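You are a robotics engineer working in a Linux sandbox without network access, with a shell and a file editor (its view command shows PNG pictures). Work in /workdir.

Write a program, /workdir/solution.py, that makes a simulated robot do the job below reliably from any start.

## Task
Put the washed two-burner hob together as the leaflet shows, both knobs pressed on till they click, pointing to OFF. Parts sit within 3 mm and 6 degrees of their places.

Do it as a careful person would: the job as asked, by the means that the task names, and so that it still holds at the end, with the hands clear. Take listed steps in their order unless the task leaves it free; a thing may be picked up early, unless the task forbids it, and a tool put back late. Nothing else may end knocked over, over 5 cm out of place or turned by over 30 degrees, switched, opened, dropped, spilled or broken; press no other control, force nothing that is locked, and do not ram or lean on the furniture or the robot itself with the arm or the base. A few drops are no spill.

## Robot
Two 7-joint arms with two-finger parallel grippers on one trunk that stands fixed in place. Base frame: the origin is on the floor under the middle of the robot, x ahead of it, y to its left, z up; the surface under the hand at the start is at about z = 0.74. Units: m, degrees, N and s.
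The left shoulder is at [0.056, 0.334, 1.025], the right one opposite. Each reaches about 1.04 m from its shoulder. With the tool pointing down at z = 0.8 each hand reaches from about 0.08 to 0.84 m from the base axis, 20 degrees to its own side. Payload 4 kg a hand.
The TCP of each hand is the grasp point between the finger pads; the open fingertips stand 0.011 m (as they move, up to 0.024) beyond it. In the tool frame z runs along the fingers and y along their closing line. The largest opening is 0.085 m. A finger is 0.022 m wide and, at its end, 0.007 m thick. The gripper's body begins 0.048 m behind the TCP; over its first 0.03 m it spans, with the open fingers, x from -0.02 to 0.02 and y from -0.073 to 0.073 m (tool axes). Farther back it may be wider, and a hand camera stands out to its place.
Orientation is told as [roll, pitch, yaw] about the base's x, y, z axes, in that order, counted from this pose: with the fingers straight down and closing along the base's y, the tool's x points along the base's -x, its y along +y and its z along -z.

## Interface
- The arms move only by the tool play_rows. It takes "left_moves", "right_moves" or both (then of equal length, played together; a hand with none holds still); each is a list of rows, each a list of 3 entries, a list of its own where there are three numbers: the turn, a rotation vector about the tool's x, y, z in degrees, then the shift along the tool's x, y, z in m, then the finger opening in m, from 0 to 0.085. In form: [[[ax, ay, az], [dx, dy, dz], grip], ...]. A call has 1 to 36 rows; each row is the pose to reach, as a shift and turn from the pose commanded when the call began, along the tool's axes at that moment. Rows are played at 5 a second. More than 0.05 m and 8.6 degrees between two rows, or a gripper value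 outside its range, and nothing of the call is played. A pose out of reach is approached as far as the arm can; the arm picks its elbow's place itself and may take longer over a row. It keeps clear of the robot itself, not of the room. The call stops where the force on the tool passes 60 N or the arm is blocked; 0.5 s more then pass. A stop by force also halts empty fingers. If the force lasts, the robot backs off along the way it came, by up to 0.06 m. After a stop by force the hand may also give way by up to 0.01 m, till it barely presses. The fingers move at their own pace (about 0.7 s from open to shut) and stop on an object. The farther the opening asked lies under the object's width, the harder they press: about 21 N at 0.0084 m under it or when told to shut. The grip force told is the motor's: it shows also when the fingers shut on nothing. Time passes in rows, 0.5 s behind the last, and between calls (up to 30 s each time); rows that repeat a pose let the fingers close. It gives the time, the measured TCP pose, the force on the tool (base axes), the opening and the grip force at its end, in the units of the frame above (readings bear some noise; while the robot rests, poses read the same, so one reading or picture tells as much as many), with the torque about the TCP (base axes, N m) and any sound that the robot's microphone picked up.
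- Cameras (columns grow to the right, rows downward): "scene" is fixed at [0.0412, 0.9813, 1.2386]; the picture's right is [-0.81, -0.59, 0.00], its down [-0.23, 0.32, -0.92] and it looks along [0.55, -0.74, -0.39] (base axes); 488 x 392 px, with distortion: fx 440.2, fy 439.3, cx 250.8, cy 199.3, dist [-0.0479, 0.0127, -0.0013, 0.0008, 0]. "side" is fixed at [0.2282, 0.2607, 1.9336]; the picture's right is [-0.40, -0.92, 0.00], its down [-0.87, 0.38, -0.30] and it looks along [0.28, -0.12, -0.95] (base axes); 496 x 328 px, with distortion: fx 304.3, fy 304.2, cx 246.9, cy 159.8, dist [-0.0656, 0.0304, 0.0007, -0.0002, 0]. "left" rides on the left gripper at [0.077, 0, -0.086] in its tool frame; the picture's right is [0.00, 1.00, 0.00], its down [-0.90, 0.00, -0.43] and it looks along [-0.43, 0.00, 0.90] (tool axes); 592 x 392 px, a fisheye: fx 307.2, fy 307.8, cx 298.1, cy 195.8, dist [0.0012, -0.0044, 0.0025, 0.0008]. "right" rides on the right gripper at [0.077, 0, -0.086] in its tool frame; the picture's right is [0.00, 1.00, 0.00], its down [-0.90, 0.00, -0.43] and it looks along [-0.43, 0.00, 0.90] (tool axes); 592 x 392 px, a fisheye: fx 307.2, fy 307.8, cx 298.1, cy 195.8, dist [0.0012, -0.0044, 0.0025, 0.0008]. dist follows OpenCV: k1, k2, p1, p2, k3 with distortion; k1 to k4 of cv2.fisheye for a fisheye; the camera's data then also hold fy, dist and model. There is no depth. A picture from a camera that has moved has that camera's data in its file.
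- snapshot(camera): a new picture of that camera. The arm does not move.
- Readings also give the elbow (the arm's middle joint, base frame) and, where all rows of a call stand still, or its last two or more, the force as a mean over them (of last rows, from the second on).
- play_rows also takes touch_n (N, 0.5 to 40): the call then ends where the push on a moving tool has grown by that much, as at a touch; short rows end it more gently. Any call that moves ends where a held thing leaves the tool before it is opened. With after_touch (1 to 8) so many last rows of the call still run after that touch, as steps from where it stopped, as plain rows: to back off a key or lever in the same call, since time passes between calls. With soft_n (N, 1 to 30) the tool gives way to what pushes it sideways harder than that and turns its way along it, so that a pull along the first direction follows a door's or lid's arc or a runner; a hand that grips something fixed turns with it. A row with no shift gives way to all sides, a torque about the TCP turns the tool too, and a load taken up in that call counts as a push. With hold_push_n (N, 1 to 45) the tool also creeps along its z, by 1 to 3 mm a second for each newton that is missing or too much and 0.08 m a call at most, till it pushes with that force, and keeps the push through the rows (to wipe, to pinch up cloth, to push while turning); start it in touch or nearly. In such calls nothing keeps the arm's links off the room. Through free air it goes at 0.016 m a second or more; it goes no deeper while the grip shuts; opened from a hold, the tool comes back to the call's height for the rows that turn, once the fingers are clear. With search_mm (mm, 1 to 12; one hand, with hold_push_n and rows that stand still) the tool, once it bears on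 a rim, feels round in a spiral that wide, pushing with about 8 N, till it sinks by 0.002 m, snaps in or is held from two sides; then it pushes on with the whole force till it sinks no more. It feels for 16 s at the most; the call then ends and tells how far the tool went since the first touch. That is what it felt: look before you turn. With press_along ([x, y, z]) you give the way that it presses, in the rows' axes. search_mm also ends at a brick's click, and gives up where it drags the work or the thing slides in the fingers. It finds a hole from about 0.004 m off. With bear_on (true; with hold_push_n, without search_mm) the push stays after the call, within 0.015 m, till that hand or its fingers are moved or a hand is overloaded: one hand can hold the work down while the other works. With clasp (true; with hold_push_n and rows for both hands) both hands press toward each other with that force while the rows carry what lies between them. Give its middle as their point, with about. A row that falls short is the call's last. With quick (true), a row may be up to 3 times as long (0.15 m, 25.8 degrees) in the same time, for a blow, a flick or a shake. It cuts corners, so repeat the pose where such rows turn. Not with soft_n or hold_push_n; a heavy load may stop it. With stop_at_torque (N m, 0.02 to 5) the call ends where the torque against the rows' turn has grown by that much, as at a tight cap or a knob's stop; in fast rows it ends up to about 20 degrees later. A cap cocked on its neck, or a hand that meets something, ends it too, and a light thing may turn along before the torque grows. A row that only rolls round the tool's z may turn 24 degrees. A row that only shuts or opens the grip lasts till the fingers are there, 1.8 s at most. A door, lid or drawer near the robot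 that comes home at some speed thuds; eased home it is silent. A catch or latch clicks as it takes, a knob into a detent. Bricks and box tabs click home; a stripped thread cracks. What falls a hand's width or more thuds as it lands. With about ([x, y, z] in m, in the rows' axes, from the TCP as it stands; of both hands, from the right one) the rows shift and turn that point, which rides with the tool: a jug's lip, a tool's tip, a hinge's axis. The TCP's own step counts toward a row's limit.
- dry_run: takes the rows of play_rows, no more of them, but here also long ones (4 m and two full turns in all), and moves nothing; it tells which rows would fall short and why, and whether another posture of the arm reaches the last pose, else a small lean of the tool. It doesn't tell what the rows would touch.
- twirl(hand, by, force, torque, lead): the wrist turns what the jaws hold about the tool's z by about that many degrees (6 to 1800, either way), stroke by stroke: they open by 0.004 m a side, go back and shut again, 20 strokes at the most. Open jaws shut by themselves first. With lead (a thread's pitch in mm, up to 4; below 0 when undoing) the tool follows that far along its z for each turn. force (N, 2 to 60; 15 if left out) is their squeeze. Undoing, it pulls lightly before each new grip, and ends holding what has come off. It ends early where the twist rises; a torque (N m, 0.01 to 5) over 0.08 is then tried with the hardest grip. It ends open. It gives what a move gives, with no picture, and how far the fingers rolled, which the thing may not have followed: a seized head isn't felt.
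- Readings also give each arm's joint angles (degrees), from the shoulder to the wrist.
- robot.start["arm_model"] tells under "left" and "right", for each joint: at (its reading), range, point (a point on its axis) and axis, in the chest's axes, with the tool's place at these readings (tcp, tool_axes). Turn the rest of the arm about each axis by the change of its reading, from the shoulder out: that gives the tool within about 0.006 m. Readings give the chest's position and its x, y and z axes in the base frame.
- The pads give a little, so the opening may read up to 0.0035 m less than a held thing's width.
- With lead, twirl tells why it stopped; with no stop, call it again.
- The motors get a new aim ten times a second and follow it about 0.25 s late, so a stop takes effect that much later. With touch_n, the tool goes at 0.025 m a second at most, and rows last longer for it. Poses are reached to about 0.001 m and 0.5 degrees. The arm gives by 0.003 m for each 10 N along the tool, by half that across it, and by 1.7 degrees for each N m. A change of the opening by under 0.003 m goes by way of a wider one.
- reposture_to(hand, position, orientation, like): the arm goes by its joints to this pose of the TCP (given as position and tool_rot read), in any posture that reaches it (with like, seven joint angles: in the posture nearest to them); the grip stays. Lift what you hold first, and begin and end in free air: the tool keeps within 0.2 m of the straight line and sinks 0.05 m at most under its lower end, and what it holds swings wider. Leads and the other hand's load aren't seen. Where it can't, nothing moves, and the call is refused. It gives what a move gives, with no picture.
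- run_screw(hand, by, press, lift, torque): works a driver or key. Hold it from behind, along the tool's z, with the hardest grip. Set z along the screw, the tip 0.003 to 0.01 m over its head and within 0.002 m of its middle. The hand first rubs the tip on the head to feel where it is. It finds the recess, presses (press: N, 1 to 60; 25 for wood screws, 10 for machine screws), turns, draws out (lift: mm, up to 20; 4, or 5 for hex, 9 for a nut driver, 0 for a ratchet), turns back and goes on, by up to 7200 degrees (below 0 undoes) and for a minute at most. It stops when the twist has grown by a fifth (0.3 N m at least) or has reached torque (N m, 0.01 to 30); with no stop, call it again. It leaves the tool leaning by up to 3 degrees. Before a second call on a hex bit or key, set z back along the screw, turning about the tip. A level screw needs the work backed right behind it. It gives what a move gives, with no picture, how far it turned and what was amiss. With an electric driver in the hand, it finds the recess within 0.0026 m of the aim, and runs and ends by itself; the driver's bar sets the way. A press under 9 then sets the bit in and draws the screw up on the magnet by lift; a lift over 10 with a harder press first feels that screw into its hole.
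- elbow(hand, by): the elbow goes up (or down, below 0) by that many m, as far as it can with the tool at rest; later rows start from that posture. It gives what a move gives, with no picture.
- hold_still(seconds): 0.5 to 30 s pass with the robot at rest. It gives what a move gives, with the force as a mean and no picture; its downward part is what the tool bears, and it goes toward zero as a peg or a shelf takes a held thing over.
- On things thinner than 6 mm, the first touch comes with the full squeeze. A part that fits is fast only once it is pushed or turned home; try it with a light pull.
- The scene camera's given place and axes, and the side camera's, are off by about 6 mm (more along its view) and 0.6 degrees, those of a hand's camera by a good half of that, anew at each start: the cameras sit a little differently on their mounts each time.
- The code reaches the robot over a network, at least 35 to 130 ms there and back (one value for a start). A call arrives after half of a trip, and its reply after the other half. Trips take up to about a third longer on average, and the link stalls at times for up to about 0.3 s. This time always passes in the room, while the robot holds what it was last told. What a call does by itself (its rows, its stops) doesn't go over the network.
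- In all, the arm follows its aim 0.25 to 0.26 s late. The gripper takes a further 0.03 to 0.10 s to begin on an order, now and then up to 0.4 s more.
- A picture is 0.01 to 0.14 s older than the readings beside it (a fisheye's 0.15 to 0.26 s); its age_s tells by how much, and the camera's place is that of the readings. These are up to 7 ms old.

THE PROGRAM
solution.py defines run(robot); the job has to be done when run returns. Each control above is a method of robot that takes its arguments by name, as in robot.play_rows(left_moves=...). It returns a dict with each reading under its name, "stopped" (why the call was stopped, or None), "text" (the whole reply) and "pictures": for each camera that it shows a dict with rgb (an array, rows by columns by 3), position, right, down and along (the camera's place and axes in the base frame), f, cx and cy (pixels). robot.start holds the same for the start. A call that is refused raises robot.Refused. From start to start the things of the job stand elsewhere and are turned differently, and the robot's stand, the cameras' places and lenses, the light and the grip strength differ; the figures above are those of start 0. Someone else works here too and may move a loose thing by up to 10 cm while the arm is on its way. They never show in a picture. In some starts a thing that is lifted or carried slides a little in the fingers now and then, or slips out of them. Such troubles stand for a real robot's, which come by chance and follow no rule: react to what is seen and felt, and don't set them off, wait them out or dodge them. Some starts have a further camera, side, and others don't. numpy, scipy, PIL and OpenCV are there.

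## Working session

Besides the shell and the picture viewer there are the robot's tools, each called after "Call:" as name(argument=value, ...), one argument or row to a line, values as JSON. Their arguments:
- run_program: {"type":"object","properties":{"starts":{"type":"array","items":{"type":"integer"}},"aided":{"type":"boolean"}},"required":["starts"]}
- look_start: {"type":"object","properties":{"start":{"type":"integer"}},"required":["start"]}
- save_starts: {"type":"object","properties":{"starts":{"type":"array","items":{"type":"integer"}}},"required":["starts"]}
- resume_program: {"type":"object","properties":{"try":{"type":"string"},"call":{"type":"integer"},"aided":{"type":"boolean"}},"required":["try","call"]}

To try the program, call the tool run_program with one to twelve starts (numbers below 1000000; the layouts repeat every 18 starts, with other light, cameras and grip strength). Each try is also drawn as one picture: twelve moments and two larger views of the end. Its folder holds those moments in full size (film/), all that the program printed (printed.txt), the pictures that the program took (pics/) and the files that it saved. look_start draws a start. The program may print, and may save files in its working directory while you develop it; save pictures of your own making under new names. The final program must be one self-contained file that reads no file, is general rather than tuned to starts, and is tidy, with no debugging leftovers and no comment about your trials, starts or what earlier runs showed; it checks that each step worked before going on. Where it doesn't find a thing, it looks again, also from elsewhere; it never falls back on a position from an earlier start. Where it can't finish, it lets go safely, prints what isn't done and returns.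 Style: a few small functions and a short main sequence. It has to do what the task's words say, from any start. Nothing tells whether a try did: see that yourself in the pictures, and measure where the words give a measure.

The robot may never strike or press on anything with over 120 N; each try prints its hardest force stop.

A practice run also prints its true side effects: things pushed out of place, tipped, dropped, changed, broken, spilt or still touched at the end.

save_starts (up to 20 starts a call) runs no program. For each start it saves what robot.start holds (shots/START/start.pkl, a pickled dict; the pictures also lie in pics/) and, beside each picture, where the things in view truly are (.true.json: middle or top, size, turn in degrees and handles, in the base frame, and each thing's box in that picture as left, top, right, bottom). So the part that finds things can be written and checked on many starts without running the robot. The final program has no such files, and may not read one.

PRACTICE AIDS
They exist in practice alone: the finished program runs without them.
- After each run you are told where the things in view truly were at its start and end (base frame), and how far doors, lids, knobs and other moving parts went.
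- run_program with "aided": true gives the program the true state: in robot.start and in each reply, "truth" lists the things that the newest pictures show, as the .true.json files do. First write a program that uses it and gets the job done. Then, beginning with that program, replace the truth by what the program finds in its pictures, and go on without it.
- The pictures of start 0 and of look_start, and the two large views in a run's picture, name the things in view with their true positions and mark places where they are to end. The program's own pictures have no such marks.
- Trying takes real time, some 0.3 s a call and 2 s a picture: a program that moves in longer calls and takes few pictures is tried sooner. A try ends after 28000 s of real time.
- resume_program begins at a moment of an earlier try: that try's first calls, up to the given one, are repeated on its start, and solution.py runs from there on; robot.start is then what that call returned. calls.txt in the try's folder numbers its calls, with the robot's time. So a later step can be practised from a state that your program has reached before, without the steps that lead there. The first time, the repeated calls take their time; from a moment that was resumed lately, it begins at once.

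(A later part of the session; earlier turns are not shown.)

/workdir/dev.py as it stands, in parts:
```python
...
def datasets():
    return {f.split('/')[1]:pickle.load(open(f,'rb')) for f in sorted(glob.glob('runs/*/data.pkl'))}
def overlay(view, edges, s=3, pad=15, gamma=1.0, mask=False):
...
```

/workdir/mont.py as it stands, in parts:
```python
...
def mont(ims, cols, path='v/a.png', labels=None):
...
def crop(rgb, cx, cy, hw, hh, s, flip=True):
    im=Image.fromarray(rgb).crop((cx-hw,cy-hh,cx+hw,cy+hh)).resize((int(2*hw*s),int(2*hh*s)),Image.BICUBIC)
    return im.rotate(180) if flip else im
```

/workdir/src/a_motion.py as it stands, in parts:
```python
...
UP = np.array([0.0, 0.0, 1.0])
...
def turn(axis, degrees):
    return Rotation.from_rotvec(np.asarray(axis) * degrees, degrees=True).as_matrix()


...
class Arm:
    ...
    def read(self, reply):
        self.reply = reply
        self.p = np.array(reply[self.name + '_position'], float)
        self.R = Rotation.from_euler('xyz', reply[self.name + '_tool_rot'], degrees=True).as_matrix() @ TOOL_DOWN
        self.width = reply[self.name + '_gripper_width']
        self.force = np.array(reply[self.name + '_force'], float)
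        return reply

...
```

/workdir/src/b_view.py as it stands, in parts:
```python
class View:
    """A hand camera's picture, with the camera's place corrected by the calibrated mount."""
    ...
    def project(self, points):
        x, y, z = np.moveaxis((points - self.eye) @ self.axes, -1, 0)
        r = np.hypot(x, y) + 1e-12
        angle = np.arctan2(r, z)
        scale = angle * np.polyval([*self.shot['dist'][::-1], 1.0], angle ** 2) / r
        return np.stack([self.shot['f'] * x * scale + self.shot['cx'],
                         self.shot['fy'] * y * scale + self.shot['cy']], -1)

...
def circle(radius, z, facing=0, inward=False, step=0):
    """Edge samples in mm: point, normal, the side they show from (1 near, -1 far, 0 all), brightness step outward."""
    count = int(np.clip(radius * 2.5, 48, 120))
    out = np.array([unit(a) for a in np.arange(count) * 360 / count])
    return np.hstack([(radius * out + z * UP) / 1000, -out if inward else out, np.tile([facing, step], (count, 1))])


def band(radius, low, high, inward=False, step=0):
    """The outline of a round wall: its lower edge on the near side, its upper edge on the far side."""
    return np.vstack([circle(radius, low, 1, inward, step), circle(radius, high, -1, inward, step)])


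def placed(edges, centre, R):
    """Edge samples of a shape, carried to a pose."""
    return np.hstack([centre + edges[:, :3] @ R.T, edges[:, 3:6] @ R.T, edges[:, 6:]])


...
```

View /workdir/v/a.png

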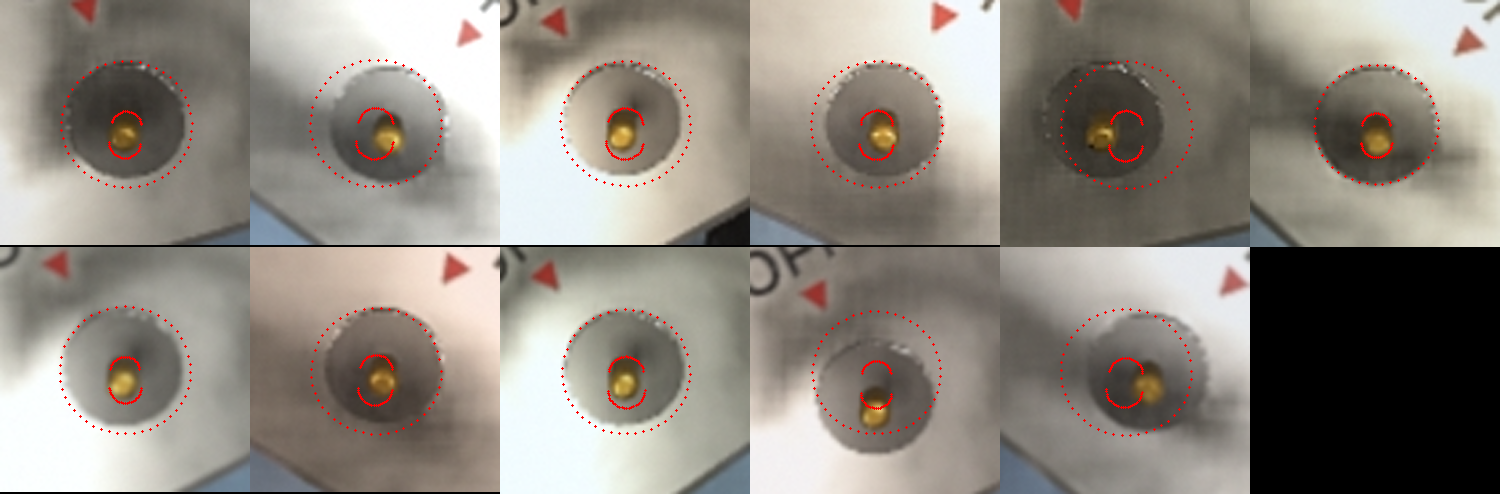

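```bash
cd /workdir && ls && cat src/a_motion.py
```

```text
cal.pkl
cam.py
collect_main.py
dev.py
lib0.py
lib1.py
mont.py
pics
runs
shots
solution.py
src
start0
v
import pickle
import cv2
import numpy as np
from scipy.ndimage import gaussian_filter1d, map_coordinates, maximum_filter
from scipy.optimize import least_squares
from scipy.spatial.transform import Rotation

UP = np.array([0.0, 0.0, 1.0])
TOOL_DOWN = np.diag([-1.0, 1.0, -1.0])
OPEN = 0.085
CAMERA_IN_TOOL = np.array([0.077, 0.0, -0.086])
TOOL_LENGTH = 0.31
WRIST_REACH = 0.712


class Trouble(Exception):
    """A step did not go as it should."""


def wrap(degrees):
    return (degrees + 180.0) % 360.0 - 180.0


def heading(v):
    return np.degrees(np.arctan2(v[1], v[0]))


def unit(degrees):
    return np.array([np.cos(np.radians(degrees)), np.sin(np.radians(degrees)), 0.0])


def turn(axis, degrees):
    return Rotation.from_rotvec(np.asarray(axis) * degrees, degrees=True).as_matrix()


def tool_axes(yaw, lean_x=0.0, lean_y=0.0):
    """The tool's axes when it is yawed about the vertical and then leant over about a level axis."""
    return turn([lean_x, lean_y, 0.0], 1.0) @ turn(UP, yaw) @ TOOL_DOWN


def yaw_and_lean(R):
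    """The inverse of tool_axes."""
    lean = Rotation.align_vectors([R[:, 2]], [-UP])[0]
    return np.array([heading(lean.inv().apply(R[:, 1])) - 90, *lean.as_rotvec(degrees=True)[:2]])


def at_height(p, z):
    return np.array([p[0], p[1], z])


def fingertip(opening):
    """How far the fingertips stand beyond the TCP."""
    return np.interp(opening, [0.015, 0.03, 0.045, 0.06, 0.085], [0.0242, 0.0236, 0.0219, 0.0189, 0.011])


class Arm:
    """One arm. p and R are the measured pose; aim_p and aim_R the pose last commanded."""

    def __init__(self, robot, name):
        self.robot, self.name = robot, name
        self.side = 1 if name == 'left' else -1
        self.shoulder = np.array(robot.start['chest position']) + robot.start['arm_model'][name]['point'][1]
        self.grip = OPEN
        self.mount = np.zeros(6)
        self.read(robot.start)
        self.aim_p, self.aim_R, self.doubt = self.p, self.R, 0.3

    def read(self, reply):
        self.reply = reply
        self.p = np.array(reply[self.name + '_position'], float)
        self.R = Rotation.from_euler('xyz', reply[self.name + '_tool_rot'], degrees=True).as_matrix() @ TOOL_DOWN
        self.width = reply[self.name + '_gripper_width']
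        self.force = np.array(reply[self.name + '_force'], float)
        return reply

    def bearing(self, p):
        return heading(np.asarray(p)[:2] - self.shoulder[:2])

    def wrist_turn(self, p, R):
        """The tool's yaw counted from the arm's own bearing, in the sense in which the wrist is free."""
        return (self.side * (yaw_and_lean(R)[0] - self.bearing(p)) + 40) % 360 - 40

    def reaches(self, p, R):
        wrist = p - TOOL_LENGTH * R[:, 2] - self.shoulder
        return (np.linalg.norm(wrist) < WRIST_REACH and np.linalg.norm(wrist[:2]) > 0.24
                and -15 < self.wrist_turn(p, R) < 295)

    def angles(self, p, R):
        return np.array([self.bearing(p) + self.side * self.wrist_turn(p, R), *yaw_and_lean(R)[1:]])

    def play(self, poses, **options):
        """Play poses given in the base frame, and keep track of the commanded pose."""
        rows = [[Rotation.from_matrix(self.aim_R.T @ R).as_rotvec(degrees=True).tolist(),
                 (self.aim_R.T @ (p - self.aim_p)).tolist(), self.grip] for p, R in poses]
        reply = self.read(self.robot.play_rows(**{self.name + '_moves': rows}, **options))
        way = poses[-1][0] - self.aim_p
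        length = np.linalg.norm(way)
        if reply['stopped'] and length > 1e-6:
            way = way * ((self.p - self.aim_p) @ way) / length ** 2
            self.doubt += 0.3
        self.aim_p, self.aim_R = self.aim_p + way, poses[-1][1]
        slant = Rotation.from_matrix(self.R @ self.aim_R.T).as_rotvec()
        if np.linalg.norm(self.p - self.aim_p) > 0.005 or np.linalg.norm(slant) > 0.03 or 'hold_push_n' in options:
            if 'hold_push_n' not in options: print('resync', self.name, np.round(self.p - self.aim_p, 4), np.degrees(slant).round(1), reply['stopped'], reply['text'][-300:] if 0 else '')
            self.aim_p, self.aim_R, self.doubt = self.p, self.R, 1.0
        elif length > 0.01 and not reply['stopped']:
            gain = self.doubt / (self.doubt + 1)
            self.aim_p = self.aim_p + gain * (self.p - self.aim_p)
            self.aim_R = Rotation.from_rotvec(gain * slant).as_matrix() @ self.aim_R
            self.doubt = self.doubt * (1 - gain) + 0.005
        return reply['stopped']

    def glide(self, p, R=None, step=0.04, **options):
        """Go straight to a pose; tell why the arm stopped early, if it did."""
        p, R = np.asarray(p, float), self.aim_R if R is None else R
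        for _ in range(12):
            p0, a0, a1 = self.aim_p, self.angles(self.aim_p, self.aim_R), self.angles(p, R)
            count = int(max(np.linalg.norm(p - p0) / step, np.linalg.norm(a1 - a0) / 7.5)) + 1
            poses = [(p0 + (p - p0) * t, tool_axes(*(a0 + (a1 - a0) * t)))
                     for t in np.arange(1, min(count, 20) + 1) / count]
            stopped = self.play(poses, **options)
            if stopped or count <= 20:
                return stopped
        return 'out of reach'

    def move(self, p, R=None, **options):
        """Go straight to a pose through free air, and make sure of being there."""
        R = self.aim_R if R is None else R
        stopped = self.glide(p, R, **options)
        if stopped or np.linalg.norm(self.p - p) > 0.006 or Rotation.from_matrix(self.R @ R.T).magnitude() > 0.04:
            raise Trouble(f'the {self.name} arm did not get to {np.round(p, 3)}: {stopped or "out of reach"}')

    def travel(self, p, R, height, **options):
        """Go up to a safe height, across, and down to a pose."""
        if self.aim_p[2] < height - 0.004:
            self.move(at_height(self.aim_p, height), **options)
        self.move(at_height(p, max(height, p[2])), R, **options)
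        if p[2] < height:
            self.move(p, R, **options)

    def set_grip(self, opening):
        self.grip = float(np.clip(opening, 0, OPEN))
        self.play([(self.aim_p, self.aim_R)])

    def picture(self):
        self.read(self.robot.hold_still(seconds=0.5))
        shot = self.robot.snapshot(camera=self.name)['pictures'][self.name]
        shot.update(tcp=self.p, R=self.R, width=self.width, arm=self.name)
        return shot

    def viewpoint(self, target, twist, lean, distance):
        """The pose that shows a point above the fingers, with the wrist turned and the tool leaning outward."""
        out = self.bearing(target)
        R = turn(unit(out - 90), lean) @ tool_axes(out + self.side * twist)
        sight = R @ np.array([-0.31, 0.0, 0.95])
        return target - distance * sight - R @ CAMERA_IN_TOOL, R
```

```bash
cd /workdir && cat src/b_view.py && cat dev.py && cat mont.py && cat collect_main.py
```

```text
class View:
    """A hand camera's picture, with the camera's place corrected by the calibrated mount."""

    def __init__(self, shot, mount):
        self.shot = shot
        self.rgb = shot['rgb'].astype(np.float32)
        self.set_mount(mount)
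        self.clear = self.clear_of_hand()

    def set_mount(self, mount):
        axes = np.array([self.shot[k] for k in ('right', 'down', 'along')], float).T
        self.eye = np.asarray(self.shot['position'], float) + axes @ mount[:3]
        self.axes = axes @ turn(mount[3:], 1.0)

    def project(self, points):
        x, y, z = np.moveaxis((points - self.eye) @ self.axes, -1, 0)
        r = np.hypot(x, y) + 1e-12
        angle = np.arctan2(r, z)
        scale = angle * np.polyval([*self.shot['dist'][::-1], 1.0], angle ** 2) / r
        return np.stack([self.shot['f'] * x * scale + self.shot['cx'],
                         self.shot['fy'] * y * scale + self.shot['cy']], -1)

    def clear_of_hand(self):
        """A mask of the pixels that the gripper does not cover."""
        half, tip = self.shot['width'] / 2, fingertip(self.shot['width'])
        links = [[(0.0115, half, half + 0.008, tip), (0.0115, half, half + 0.008, tip - 0.04)],
                 [(0.008, half, half + 0.015, tip - 0.005), (0.008, half, half + 0.015, tip - 0.04)],
                 [(0.014, half, half + 0.018, tip - 0.036), (0.02, half - 0.003, half + 0.035, tip - 0.048),
                  (0.02, 0.008, 0.078, -0.085)],
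                 [(0.018, 0.0, 0.03, -0.046), (0.038, 0.0, 0.04, -0.09)]]
        mask = np.ones(self.rgb.shape[:2], np.uint8)
        for link in links:
            for side in (-1, 1):
                corners = np.array([[x, side * y, z] for dx, y0, y1, z in link
                                    for x in (-dx, dx) for y in np.linspace(y0, y1, 4)])
                outline = self.project(self.shot['tcp'] + corners @ self.shot['R'].T)
                cv2.fillConvexPoly(mask, cv2.convexHull(np.round(outline).astype(np.int32)), 0)
        rows, columns = np.indices(mask.shape)
        mask[np.hypot(columns - self.shot['cx'], rows - self.shot['cy']) > 1.05 * self.shot['f']] = 0
        return cv2.erode(mask, np.ones((7, 7), np.uint8), borderValue=0)

    def sees(self, pixels):
        return map_coordinates(self.clear, [pixels[..., 1], pixels[..., 0]], order=0) > 0

    def colours(self, pixels):
        return np.stack([map_coordinates(self.rgb[..., k], [pixels[..., 1], pixels[..., 0]], order=1, mode='nearest')
                         for k in range(3)], -1)

    def from_above(self, origin, z, shape, cell):
        """The level plane at height z as a map whose rows go along x and columns along y, and where it is seen."""
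        grid = np.moveaxis(np.indices(shape), 0, -1) * cell + origin[:2]
        pixels = self.project(np.dstack([grid, np.full(shape, z)])).astype(np.float32)
        return cv2.remap(self.rgb, pixels, None, cv2.INTER_LINEAR), cv2.remap(self.clear, pixels, None, cv2.INTER_NEAREST)


def circle(radius, z, facing=0, inward=False, step=0):
    """Edge samples in mm: point, normal, the side they show from (1 near, -1 far, 0 all), brightness step outward."""
    count = int(np.clip(radius * 2.5, 48, 120))
    out = np.array([unit(a) for a in np.arange(count) * 360 / count])
    return np.hstack([(radius * out + z * UP) / 1000, -out if inward else out, np.tile([facing, step], (count, 1))])


def band(radius, low, high, inward=False, step=0):
    """The outline of a round wall: its lower edge on the near side, its upper edge on the far side."""
    return np.vstack([circle(radius, low, 1, inward, step), circle(radius, high, -1, inward, step)])


def placed(edges, centre, R):
    """Edge samples of a shape, carried to a pose."""
    return np.hstack([centre + edges[:, :3] @ R.T, edges[:, 3:6] @ R.T, edges[:, 6:]])


def edge_profiles(view, edges, span, spacing=0.5):
    """For the samples in sight: index, pixel, the picture's normal, and how edge-like it is along that normal."""
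    points, normals = edges[:, :3], edges[:, 3:6]
    pixels = view.project(points)
    sight = view.eye - points
    facing = np.sum(normals * sight, 1) / np.linalg.norm(sight, axis=1)
    index = np.flatnonzero((edges[:, 6] * facing >= 0) & view.sees(pixels))
    points, normals, pixels = points[index], normals[index], pixels[index]
    along = view.project(points + 1e-4 * np.cross(UP, normals)) - pixels
    across = along[:, ::-1] * [1, -1] / np.linalg.norm(along, axis=1, keepdims=True)
    across *= np.sign(np.sum(across * (view.project(points + 1e-4 * normals) - pixels), 1, keepdims=True))
    offsets = np.arange(-span - 2, span + 2 + spacing / 2, spacing)
    probes = pixels[:, None] + offsets[:, None] * across[:, None]
    colours = view.colours(probes)
    slope = gaussian_filter1d(colours, 0.7 / spacing, axis=1, order=1) / spacing
    strength = np.linalg.norm(slope, axis=2) * view.sees(probes)
    strength[slope.sum(2) * edges[index, 7:8] < 0] = 0
    margin = int(2 / spacing)
    return index, pixels, across, offsets[margin:-margin], strength[:, margin:-margin]


def match_edges(view, edges, span):
    """The picture's edge next to each sample: index, pixel and normal, and how many samples were in sight."""
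    index, pixels, across, offsets, strength = edge_profiles(view, edges, span)
    peaks = (strength[:, 1:-1] >= strength[:, :-2]) & (strength[:, 1:-1] > strength[:, 2:]) & (strength[:, 1:-1] > 2.0)
    merit = peaks * np.sqrt(strength[:, 1:-1]) * np.exp(-(offsets[1:-1] / span) ** 2)
    rows = np.flatnonzero(merit.max(1, initial=0) > 0)
    best = merit[rows].argmax(1) + 1
    before, peak, after = (strength[rows, best + k] for k in (-1, 0, 1))
    offset = offsets[best] + 0.25 * (before - after) / (before - 2 * peak + after)
    return index[rows], pixels[rows] + offset[:, None] * across[rows], across[rows], len(index)


def fit(views, model, guess, spread, spans=(5, 3, 2, 1.5)):
    """Fit model(x), which gives edge samples, to the pictures. Gives x and the share of samples that lie on an edge."""
    guess, spread = np.asarray(guess, float), np.asarray(spread, float)
    x = np.zeros(len(guess))

    def misses(x, matches):
        edges = model(guess + x * spread)
        return np.concatenate([np.sum((view.project(edges[index, :3]) - pixels) * across, 1)
                               for view, (index, pixels, across, _) in zip(views, matches)])

    def residuals(x, matches, scale):
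        miss = misses(x, matches)
        return np.concatenate([np.sign(miss) * scale * np.sqrt(np.log1p((miss / scale) ** 2)), 0.7 * x])

    for span in spans:
        edges = model(guess + x * spread)
        matches = [match_edges(view, edges, span) for view in views]
        x = least_squares(residuals, x, args=(matches, span / 4), method='lm', max_nfev=12 * (len(x) + 1),
                          xtol=1e-4, ftol=1e-4).x
    on_edge = np.sum(np.abs(misses(x, matches)) < 0.8)
    return guess + x * spread, on_edge / max(sum(match[3] for match in matches), 0.15 * len(edges))
import glob, pickle, sys
from mont import *
src=''.join(open(f).read() for f in sorted(glob.glob('/workdir/src/*.py')))
exec(compile(src,'src','exec'))
np.set_printoptions(precision=2, suppress=True, linewidth=200)
def datasets():
    return {f.split('/')[1]:pickle.load(open(f,'rb')) for f in sorted(glob.glob('runs/*/data.pkl'))}
def overlay(view, edges, s=3, pad=15, gamma=1.0, mask=False):
    index,pix,_,_,_=edge_profiles(view,edges,2)
    allp=view.project(edges[:,:3])
    lo=np.maximum(np.floor(allp.min(0))-pad,0).astype(int); hi=np.minimum(np.ceil(allp.max(0))+pad,view.rgb.shape[1::-1]).astype(int)
    im=(255*(view.rgb/255)**gamma).astype(np.uint8)
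    if mask: im[view.clear==0]=im[view.clear==0]//2+np.array([0,80,0],np.uint8)
    im=im[lo[1]:hi[1],lo[0]:hi[0]]
    if s>20: s=s/max(im.shape)
    im=cv2.resize(im,None,fx=s,fy=s,interpolation=cv2.INTER_CUBIC)
    for p in pix:
        q=((p-lo+0.5)*s-0.5).round().astype(int); cv2.circle(im,tuple(q),1,(255,0,0),-1)
    return im
from PIL import Image, ImageDraw
import numpy as np
def mont(ims, cols, path='v/a.png', labels=None):
    ims=[Image.fromarray(i) if isinstance(i,np.ndarray) else i for i in ims]
    w=max(i.width for i in ims);h=max(i.height for i in ims)
    M=Image.new('RGB',(w*cols,h*((len(ims)+cols-1)//cols)))
    D=ImageDraw.Draw(M)
    for k,i in enumerate(ims):
        M.paste(i.convert('RGB'),(k%cols*w,k//cols*h))
        if labels: D.text((k%cols*w+2,k//cols*h+2),str(labels[k]),fill=(255,0,0))
    M.save(path)
def crop(rgb, cx, cy, hw, hh, s, flip=True):
    im=Image.fromarray(rgb).crop((cx-hw,cy-hh,cx+hw,cy+hh)).resize((int(2*hw*s),int(2*hh*s)),Image.BICUBIC)
    return im.rotate(180) if flip else im

def run(robot):
    T = robot.start['truth']
    arms = [Arm(robot, 'left'), Arm(robot, 'right')]
    out = {'truth': T}
    hob = np.array([t for t in T if 'two' in t['name']][0]['centre'])
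    def park(A): A.travel(np.array([0.33, A.side * 0.45, 1.05]), tool_axes(A.side * 30), 0.95)
    park(arms[1])
    if robot.start['left_position'][0] > 0:
        r = robot.dry_run(left_moves=[[[0,0,0],[-0.2,0,0],0.085],[[0,0,0],[-0.5,0,0.1],0.085]]); print({k: v for k, v in r.items() if k != 'truth'})
    for A in arms:
        try:
            for k, (x, y, pit) in enumerate([(0.42, 0.13, 0), (0.42, 0.45, 0), (0.68, 0.45, -12), (0.68, 0.15, -12)]):
                A.move(np.array([x, A.side * y, 1.05]), tool_axes(0, 0, pit))
                out[f'{A.name}_survey{k}'] = A.picture()
        except Trouble as e: print(e)
        well = np.array([hob[0] + 0.018, hob[1] + A.side * 0.13, 0.80])
        for k, (tw, lean, dist) in enumerate([(0, 15, 0.2), (90, 25, 0.2), (180, 5, 0.2), (180, 30, 0.2), (270, 15, 0.2)]):
            p, R = A.viewpoint(well, tw, lean, dist)
            try:
                A.move(p, R)
                out[f'{A.name}_cal{k}'] = A.picture()
            except Trouble as e: print(e)
            print(A.name, k, p.round(3), A.reaches(p, R), A.reply[A.name + '_joint angles'])
        stem = np.array([hob[0] - 0.113, hob[1] + A.side * 0.048, 0.81])
        for k, (tw, lean, dist) in enumerate([(180, 0, 0.16), (90, 0, 0.16), (0, 0, 0.16)]):
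            p, R = A.viewpoint(stem, tw, lean, dist)
            try:
                A.move(p, R)
                out[f'{A.name}_stem{k}'] = A.picture()
            except Trouble as e: print(e)
        mine = sorted([t for t in T if 'hob' not in t['name'] and (t['centre'][1] - 0.02) * A.side > 0], key=lambda t: A.side * t['centre'][1] + 2 * t['centre'][0] * (t['size'][0] > 0.1))
        for i, t in enumerate(mine):
            c = np.array(t['centre'])
            for k, tw in enumerate([0, 180] if i % 2 == 0 else [180, 0]):
                for lean in range(0, 50, 5):
                    p, R = A.viewpoint(c, tw, lean, 0.24 if t['size'][0] > 0.1 else 0.21)
                    if A.reaches(p, R): break
                try:
                    A.travel(p, R, 0.87)
                    out[f'{A.name}_{t["name"]}_{i}_{k}'] = dict(A.picture(), thing=t)
                except Trouble as e: print(t['name'], lean, e)
        try:
            A.move(np.array([0.6, A.p[1], 0.92])); park(A)
        except Trouble as e: print(e)
    pickle.dump(out, open('data.pkl', 'wb'))
```

View /workdir/start0/pics/000_scene.png

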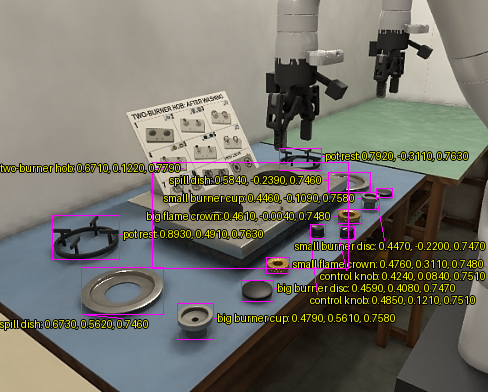

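```bash
cd /workdir && cat > t1.py <<'E'
exec(open('dev.py').read())
D=datasets()
d=D['008_start0']
print(list(d.keys()))
for t in d['truth']: print(t)
mont([d[f'{a}_survey{k}']['rgb'] for a in ('left','right') for k in range(4)],3)
print({k:v for k,v in d['left_survey0'].items() if k!='rgb'})
E
python t1.py; ls runs; ls v
```

```text
['truth', 'left_survey0', 'left_survey1', 'left_survey2', 'left_survey3', 'left_cal0', 'left_cal1', 'left_cal2', 'left_cal3', 'left_cal4', 'left_stem0', 'left_stem1', 'left_stem2', 'left_control knob_0_0', 'left_control knob_0_1', 'left_control knob_1_0', 'left_control knob_1_1', 'left_small flame crown_2_0', 'left_small flame crown_2_1', 'left_big burner disc_3_0', 'left_big burner disc_3_1', 'left_big burner cup_4_0', 'left_big burner cup_4_1', 'left_spill dish_5_0', 'left_spill dish_5_1', 'left_pot rest_6_0', 'right_survey0', 'right_survey1', 'right_survey2', 'right_survey3', 'right_cal0', 'right_cal1', 'right_cal2', 'right_cal3', 'right_cal4', 'right_stem0', 'right_stem1', 'right_stem2', 'right_big flame crown_0_0', 'right_big flame crown_0_1', 'right_small burner cup_1_0', 'right_small burner cup_1_1', 'right_small burner disc_2_0', 'right_small burner disc_2_1', 'right_spill dish_3_0', 'right_spill dish_3_1', 'right_pot rest_4_0', 'right_pot rest_4_1']
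{'name': 'big burner cup', 'centre': [0.479, 0.561, 0.758], 'size': [0.06, 0.06, 0.037], 'yaw': 19.0, 'tilt': 0, 'foot_top_z': [0.74, 0.777]}
{'name': 'spill dish', 'centre': [0.673, 0.562, 0.746], 'size': [0.156, 0.156, 0.013], 'yaw': 87.0, 'tilt': 0, 'foot_top_z': [0.74, 0.753]}
{'name': 'big flame crown', 'centre': [0.461, -0.004, 0.748], 'size': [0.06, 0.06, 0.017], 'yaw': -94.0, 'tilt': 0, 'foot_top_z': [0.74, 0.757]}
{'name': 'big burner disc', 'centre': [0.459, 0.408, 0.747], 'size': [0.06, 0.06, 0.014], 'yaw': -116.0, 'tilt': 0, 'foot_top_z': [0.74, 0.754]}
{'name': 'pot rest', 'centre': [0.893, 0.491, 0.763], 'size': [0.146, 0.146, 0.046], 'yaw': 169.0, 'tilt': 0, 'foot_top_z': [0.74, 0.786]}
{'name': 'small burner cup', 'centre': [0.446, -0.109, 0.758], 'size': [0.048, 0.048, 0.037], 'yaw': -61.0, 'tilt': 0, 'foot_top_z': [0.74, 0.777]}
{'name': 'spill dish', 'centre': [0.584, -0.239, 0.746], 'size': [0.156, 0.156, 0.013], 'yaw': -91.0, 'tilt': 0, 'foot_top_z': [0.74, 0.753]}
{'name': 'small flame crown', 'centre': [0.476, 0.311, 0.748], 'size': [0.048, 0.048, 0.017], 'yaw': 3.0, 'tilt': 0, 'foot_top_z': [0.74, 0.757]}
{'name': 'small burner disc', 'centre': [0.447, -0.22, 0.747], 'size': [0.048, 0.048, 0.014], 'yaw': 79.0, 'tilt': 0, 'foot_top_z': [0.74, 0.754]}
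{'name': 'pot rest', 'centre': [0.792, -0.311, 0.763], 'size': [0.146, 0.146, 0.046], 'yaw': 46.0, 'tilt': 0, 'foot_top_z': [0.74, 0.786]}
{'name': 'control knob', 'centre': [0.424, 0.084, 0.751], 'size': [0.034, 0.034, 0.022], 'yaw': -16.0, 'tilt': 0, 'foot_top_z': [0.74, 0.762]}
{'name': 'control knob', 'centre': [0.485, 0.121, 0.751], 'size': [0.034, 0.034, 0.022], 'yaw': -79.0, 'tilt': 0, 'foot_top_z': [0.74, 0.762]}
{'name': 'two-burner hob', 'centre': [0.671, 0.122, 0.779], 'size': [0.5, 0.294, 0.078], 'yaw': -90.0, 'tilt': 0, 'foot_top_z': [0.74, 0.818]}
{'position': array([0.34, 0.13, 1.14]), 'right': array([ 0.,  1., -0.]), 'down': array([0.9 , 0.  , 0.43]), 'along': array([ 0.43, -0.  , -0.9 ]), 'f': 307.2, 'cx': 298.1, 'cy': 195.8, 'fy': 307.8, 'dist': array([ 0., -0.,  0.,  0.]), 'model': 'fisheye', 'age_s': 0.187, 'tcp': array([0.42, 0.13, 1.05]), 'R': array([[-1.,  0.,  0.],
       [ 0.,  1.,  0.],
       [ 0.,  0., -1.]]), 'width': 0.0851, 'arm': 'left'}
002_start0
003_start11
004_start11
005_start11
006_start11
007_start0
007_start15
008_start0
008_start15
009_start13
009_start14
009_start4
009_start6
a.png
b.png
c.png
left0.png
left1.png
right0.png
right1.png
scene0.png
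scene1.png
```

View /workdir/v/a.png

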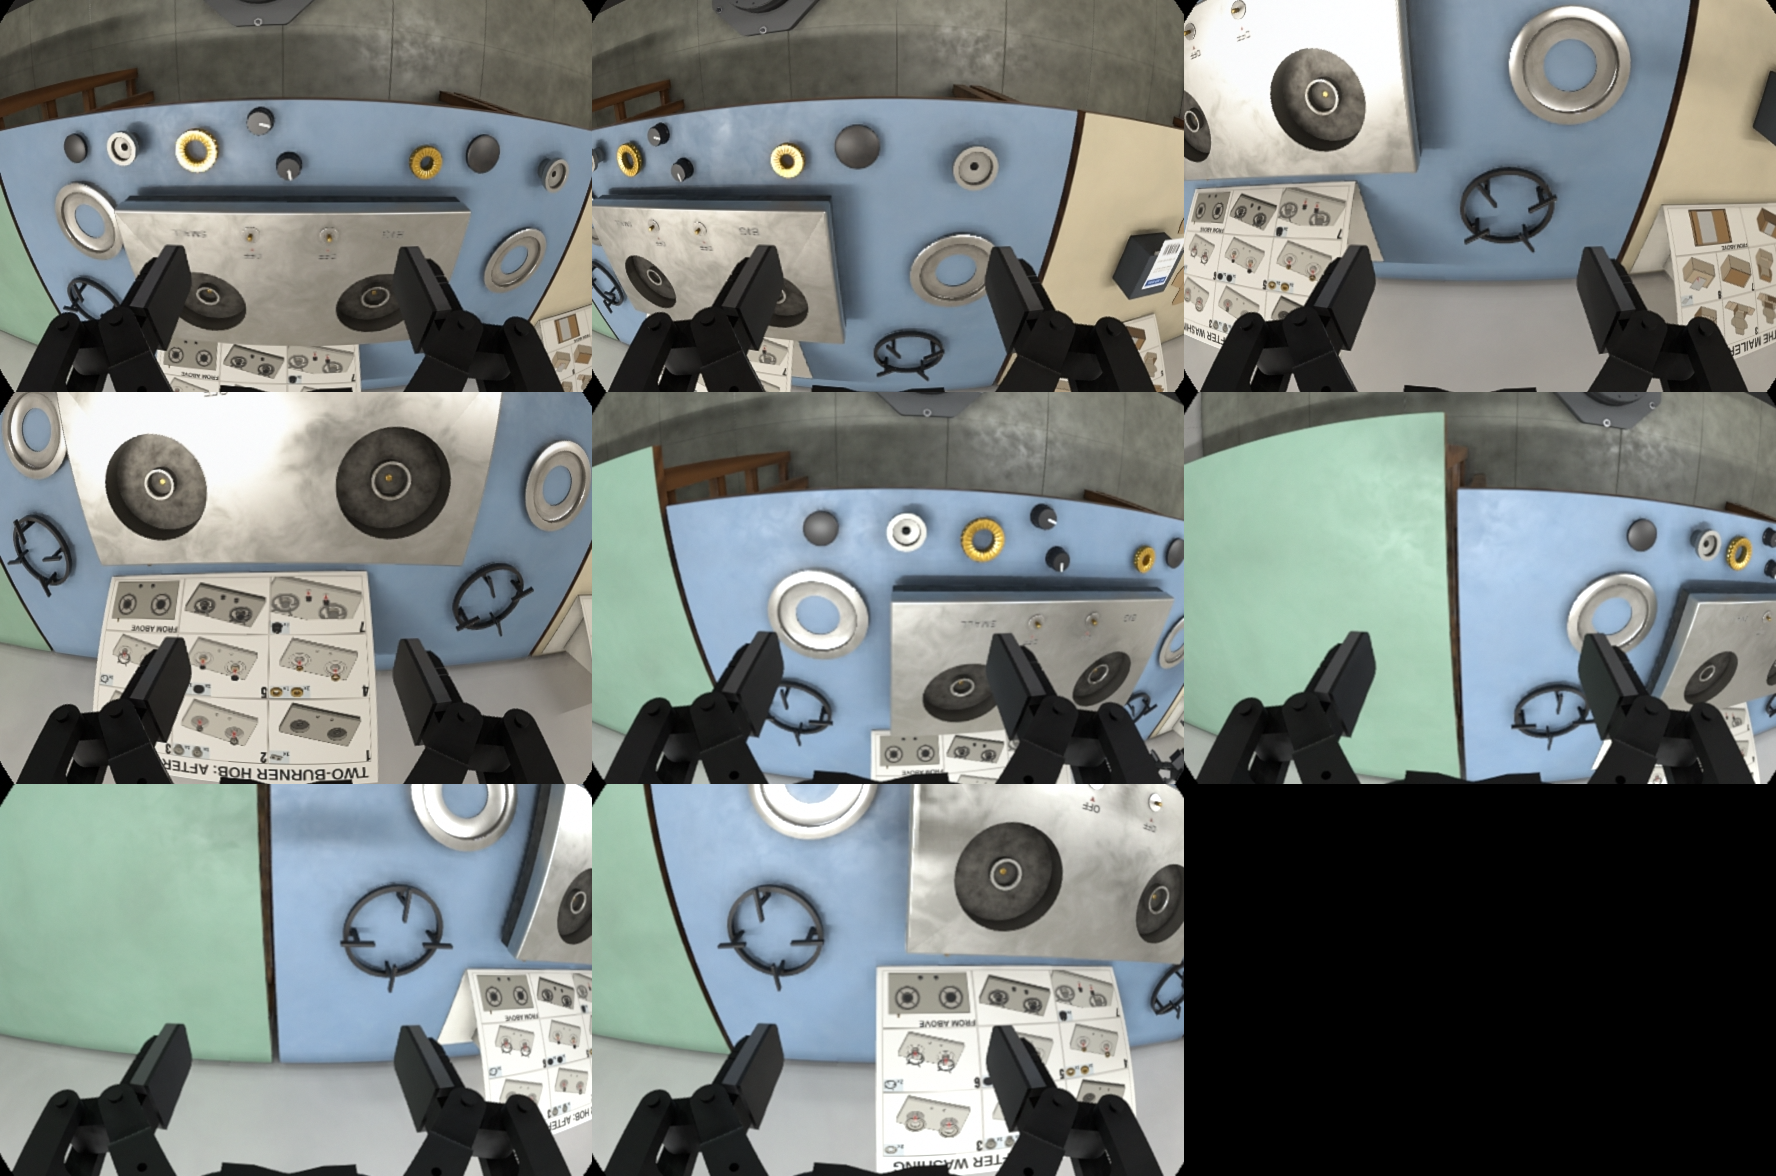

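```bash
cd /workdir && cat > t2.py <<'E'
exec(open('dev.py').read())
D=datasets(); C=pickle.load(open('cal.pkl','rb'))
ims=[];labs=[]
for run,d in D.items():
  for arm,side in (('left',1),('right',-1)):
    if (run,arm) not in C: continue
    c=np.array(C[run,arm]); mid=c[6:9]; Rz=turn(UP,c[9])
    vs=[View(d[k],c[:6]) for k in d if k.startswith(arm+'_stem')]
    if not vs: continue
    g=mid+Rz@np.array([-0.134,side*0.050,0])
    def model(x): return placed(np.vstack([band(x[2],0,x[3]),]),np.array([x[0],x[1],mid[2]]),np.eye(3))
    x,s=fit(vs,model,[g[0],g[1],12,2],[0.002,0.002,0.5,0.5],spans=(4,3,2,1.5))
    print(run,arm,len(vs),(Rz.T@(np.array([x[0],x[1],mid[2]])-mid))[:2]*1000,x[2:],round(s,2),round(c[9],2))
    if arm=='left':
      for v in vs: ims.append(overlay(v,model(x),s=300,pad=14,gamma=2.5)); labs.append(run)
mont(ims,6,labels=labs)
E
python t2.py
```

```text
008_start0 left 3 [-133.96   50.19] [11.98  2.17] 0.88 -0.01
008_start0 right 3 [-133.95  -50.23] [11.94  2.02] 0.74 -0.03
008_start15 left 3 [-133.9    49.93] [11.95  2.28] 0.83 0.04
008_start15 right 3 [-133.74  -50.21] [11.88  2.19] 0.74 -0.03
009_start13 left 3 [-133.88   50.07] [12.07  1.72] 0.81 0.03
009_start13 right 3 [-133.87  -50.19] [11.95  2.31] 0.81 0.0
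009_start14 left 3 [-134.08   50.06] [12.04  1.83] 0.78 0.03
009_start14 right 3 [-133.82  -50.28] [11.98  1.82] 0.67 0.01
009_start4 left 3 [-133.68   49.85] [11.68  2.52] 0.92 0.01
009_start6 left 3 [-133.84   49.95] [11.86  2.12] 0.81 0.01
009_start6 right 3 [-134.27  -50.07] [11.97  1.88] 0.66 -0.01
```

View /workdir/v/a.png

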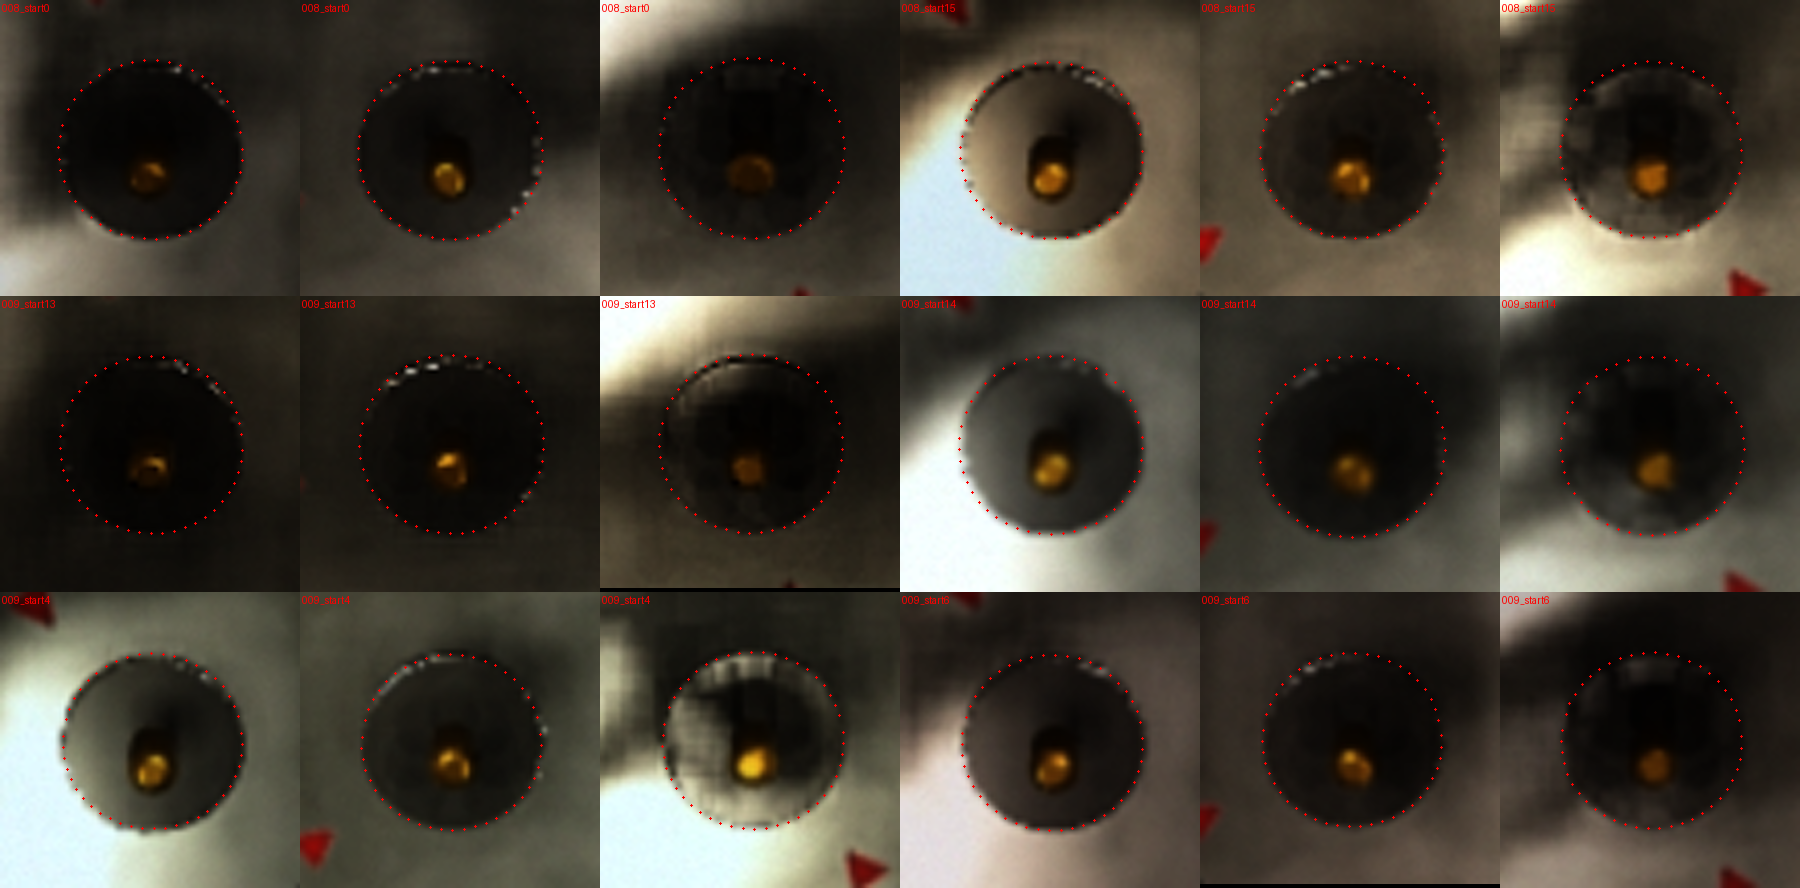

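```bash
cd /workdir && cat > t3.py <<'E'
exec(open('dev.py').read())
D=datasets(); C=pickle.load(open('cal.pkl','rb'))
ims=[];labs=[]
for run in ['008_start0','009_start13','009_start14']:
  d=D[run]
  seen=set()
  for k,s in d.items():
    if k=='truth' or 'thing' not in s: continue
    t=s['thing']
    if t['name'] in seen: continue
    seen.add(t['name'])
    v=View(s,np.array(C[run,s['arm']][:6]))
    e=placed(circle(t['size'][0]*500+3,0),np.array(t['centre']),np.eye(3))
    allp=v.project(e[:,:3]); c=allp.mean(0); h=np.ptp(allp,axis=0).max()/2+6
    ims.append(crop(s['rgb'],int(c[0]),int(c[1]),int(h),int(h),100/int(h))); labs.append(t['name'])
mont(ims,9,labels=labs)
E
python t3.py
```

```text
(no output)
```

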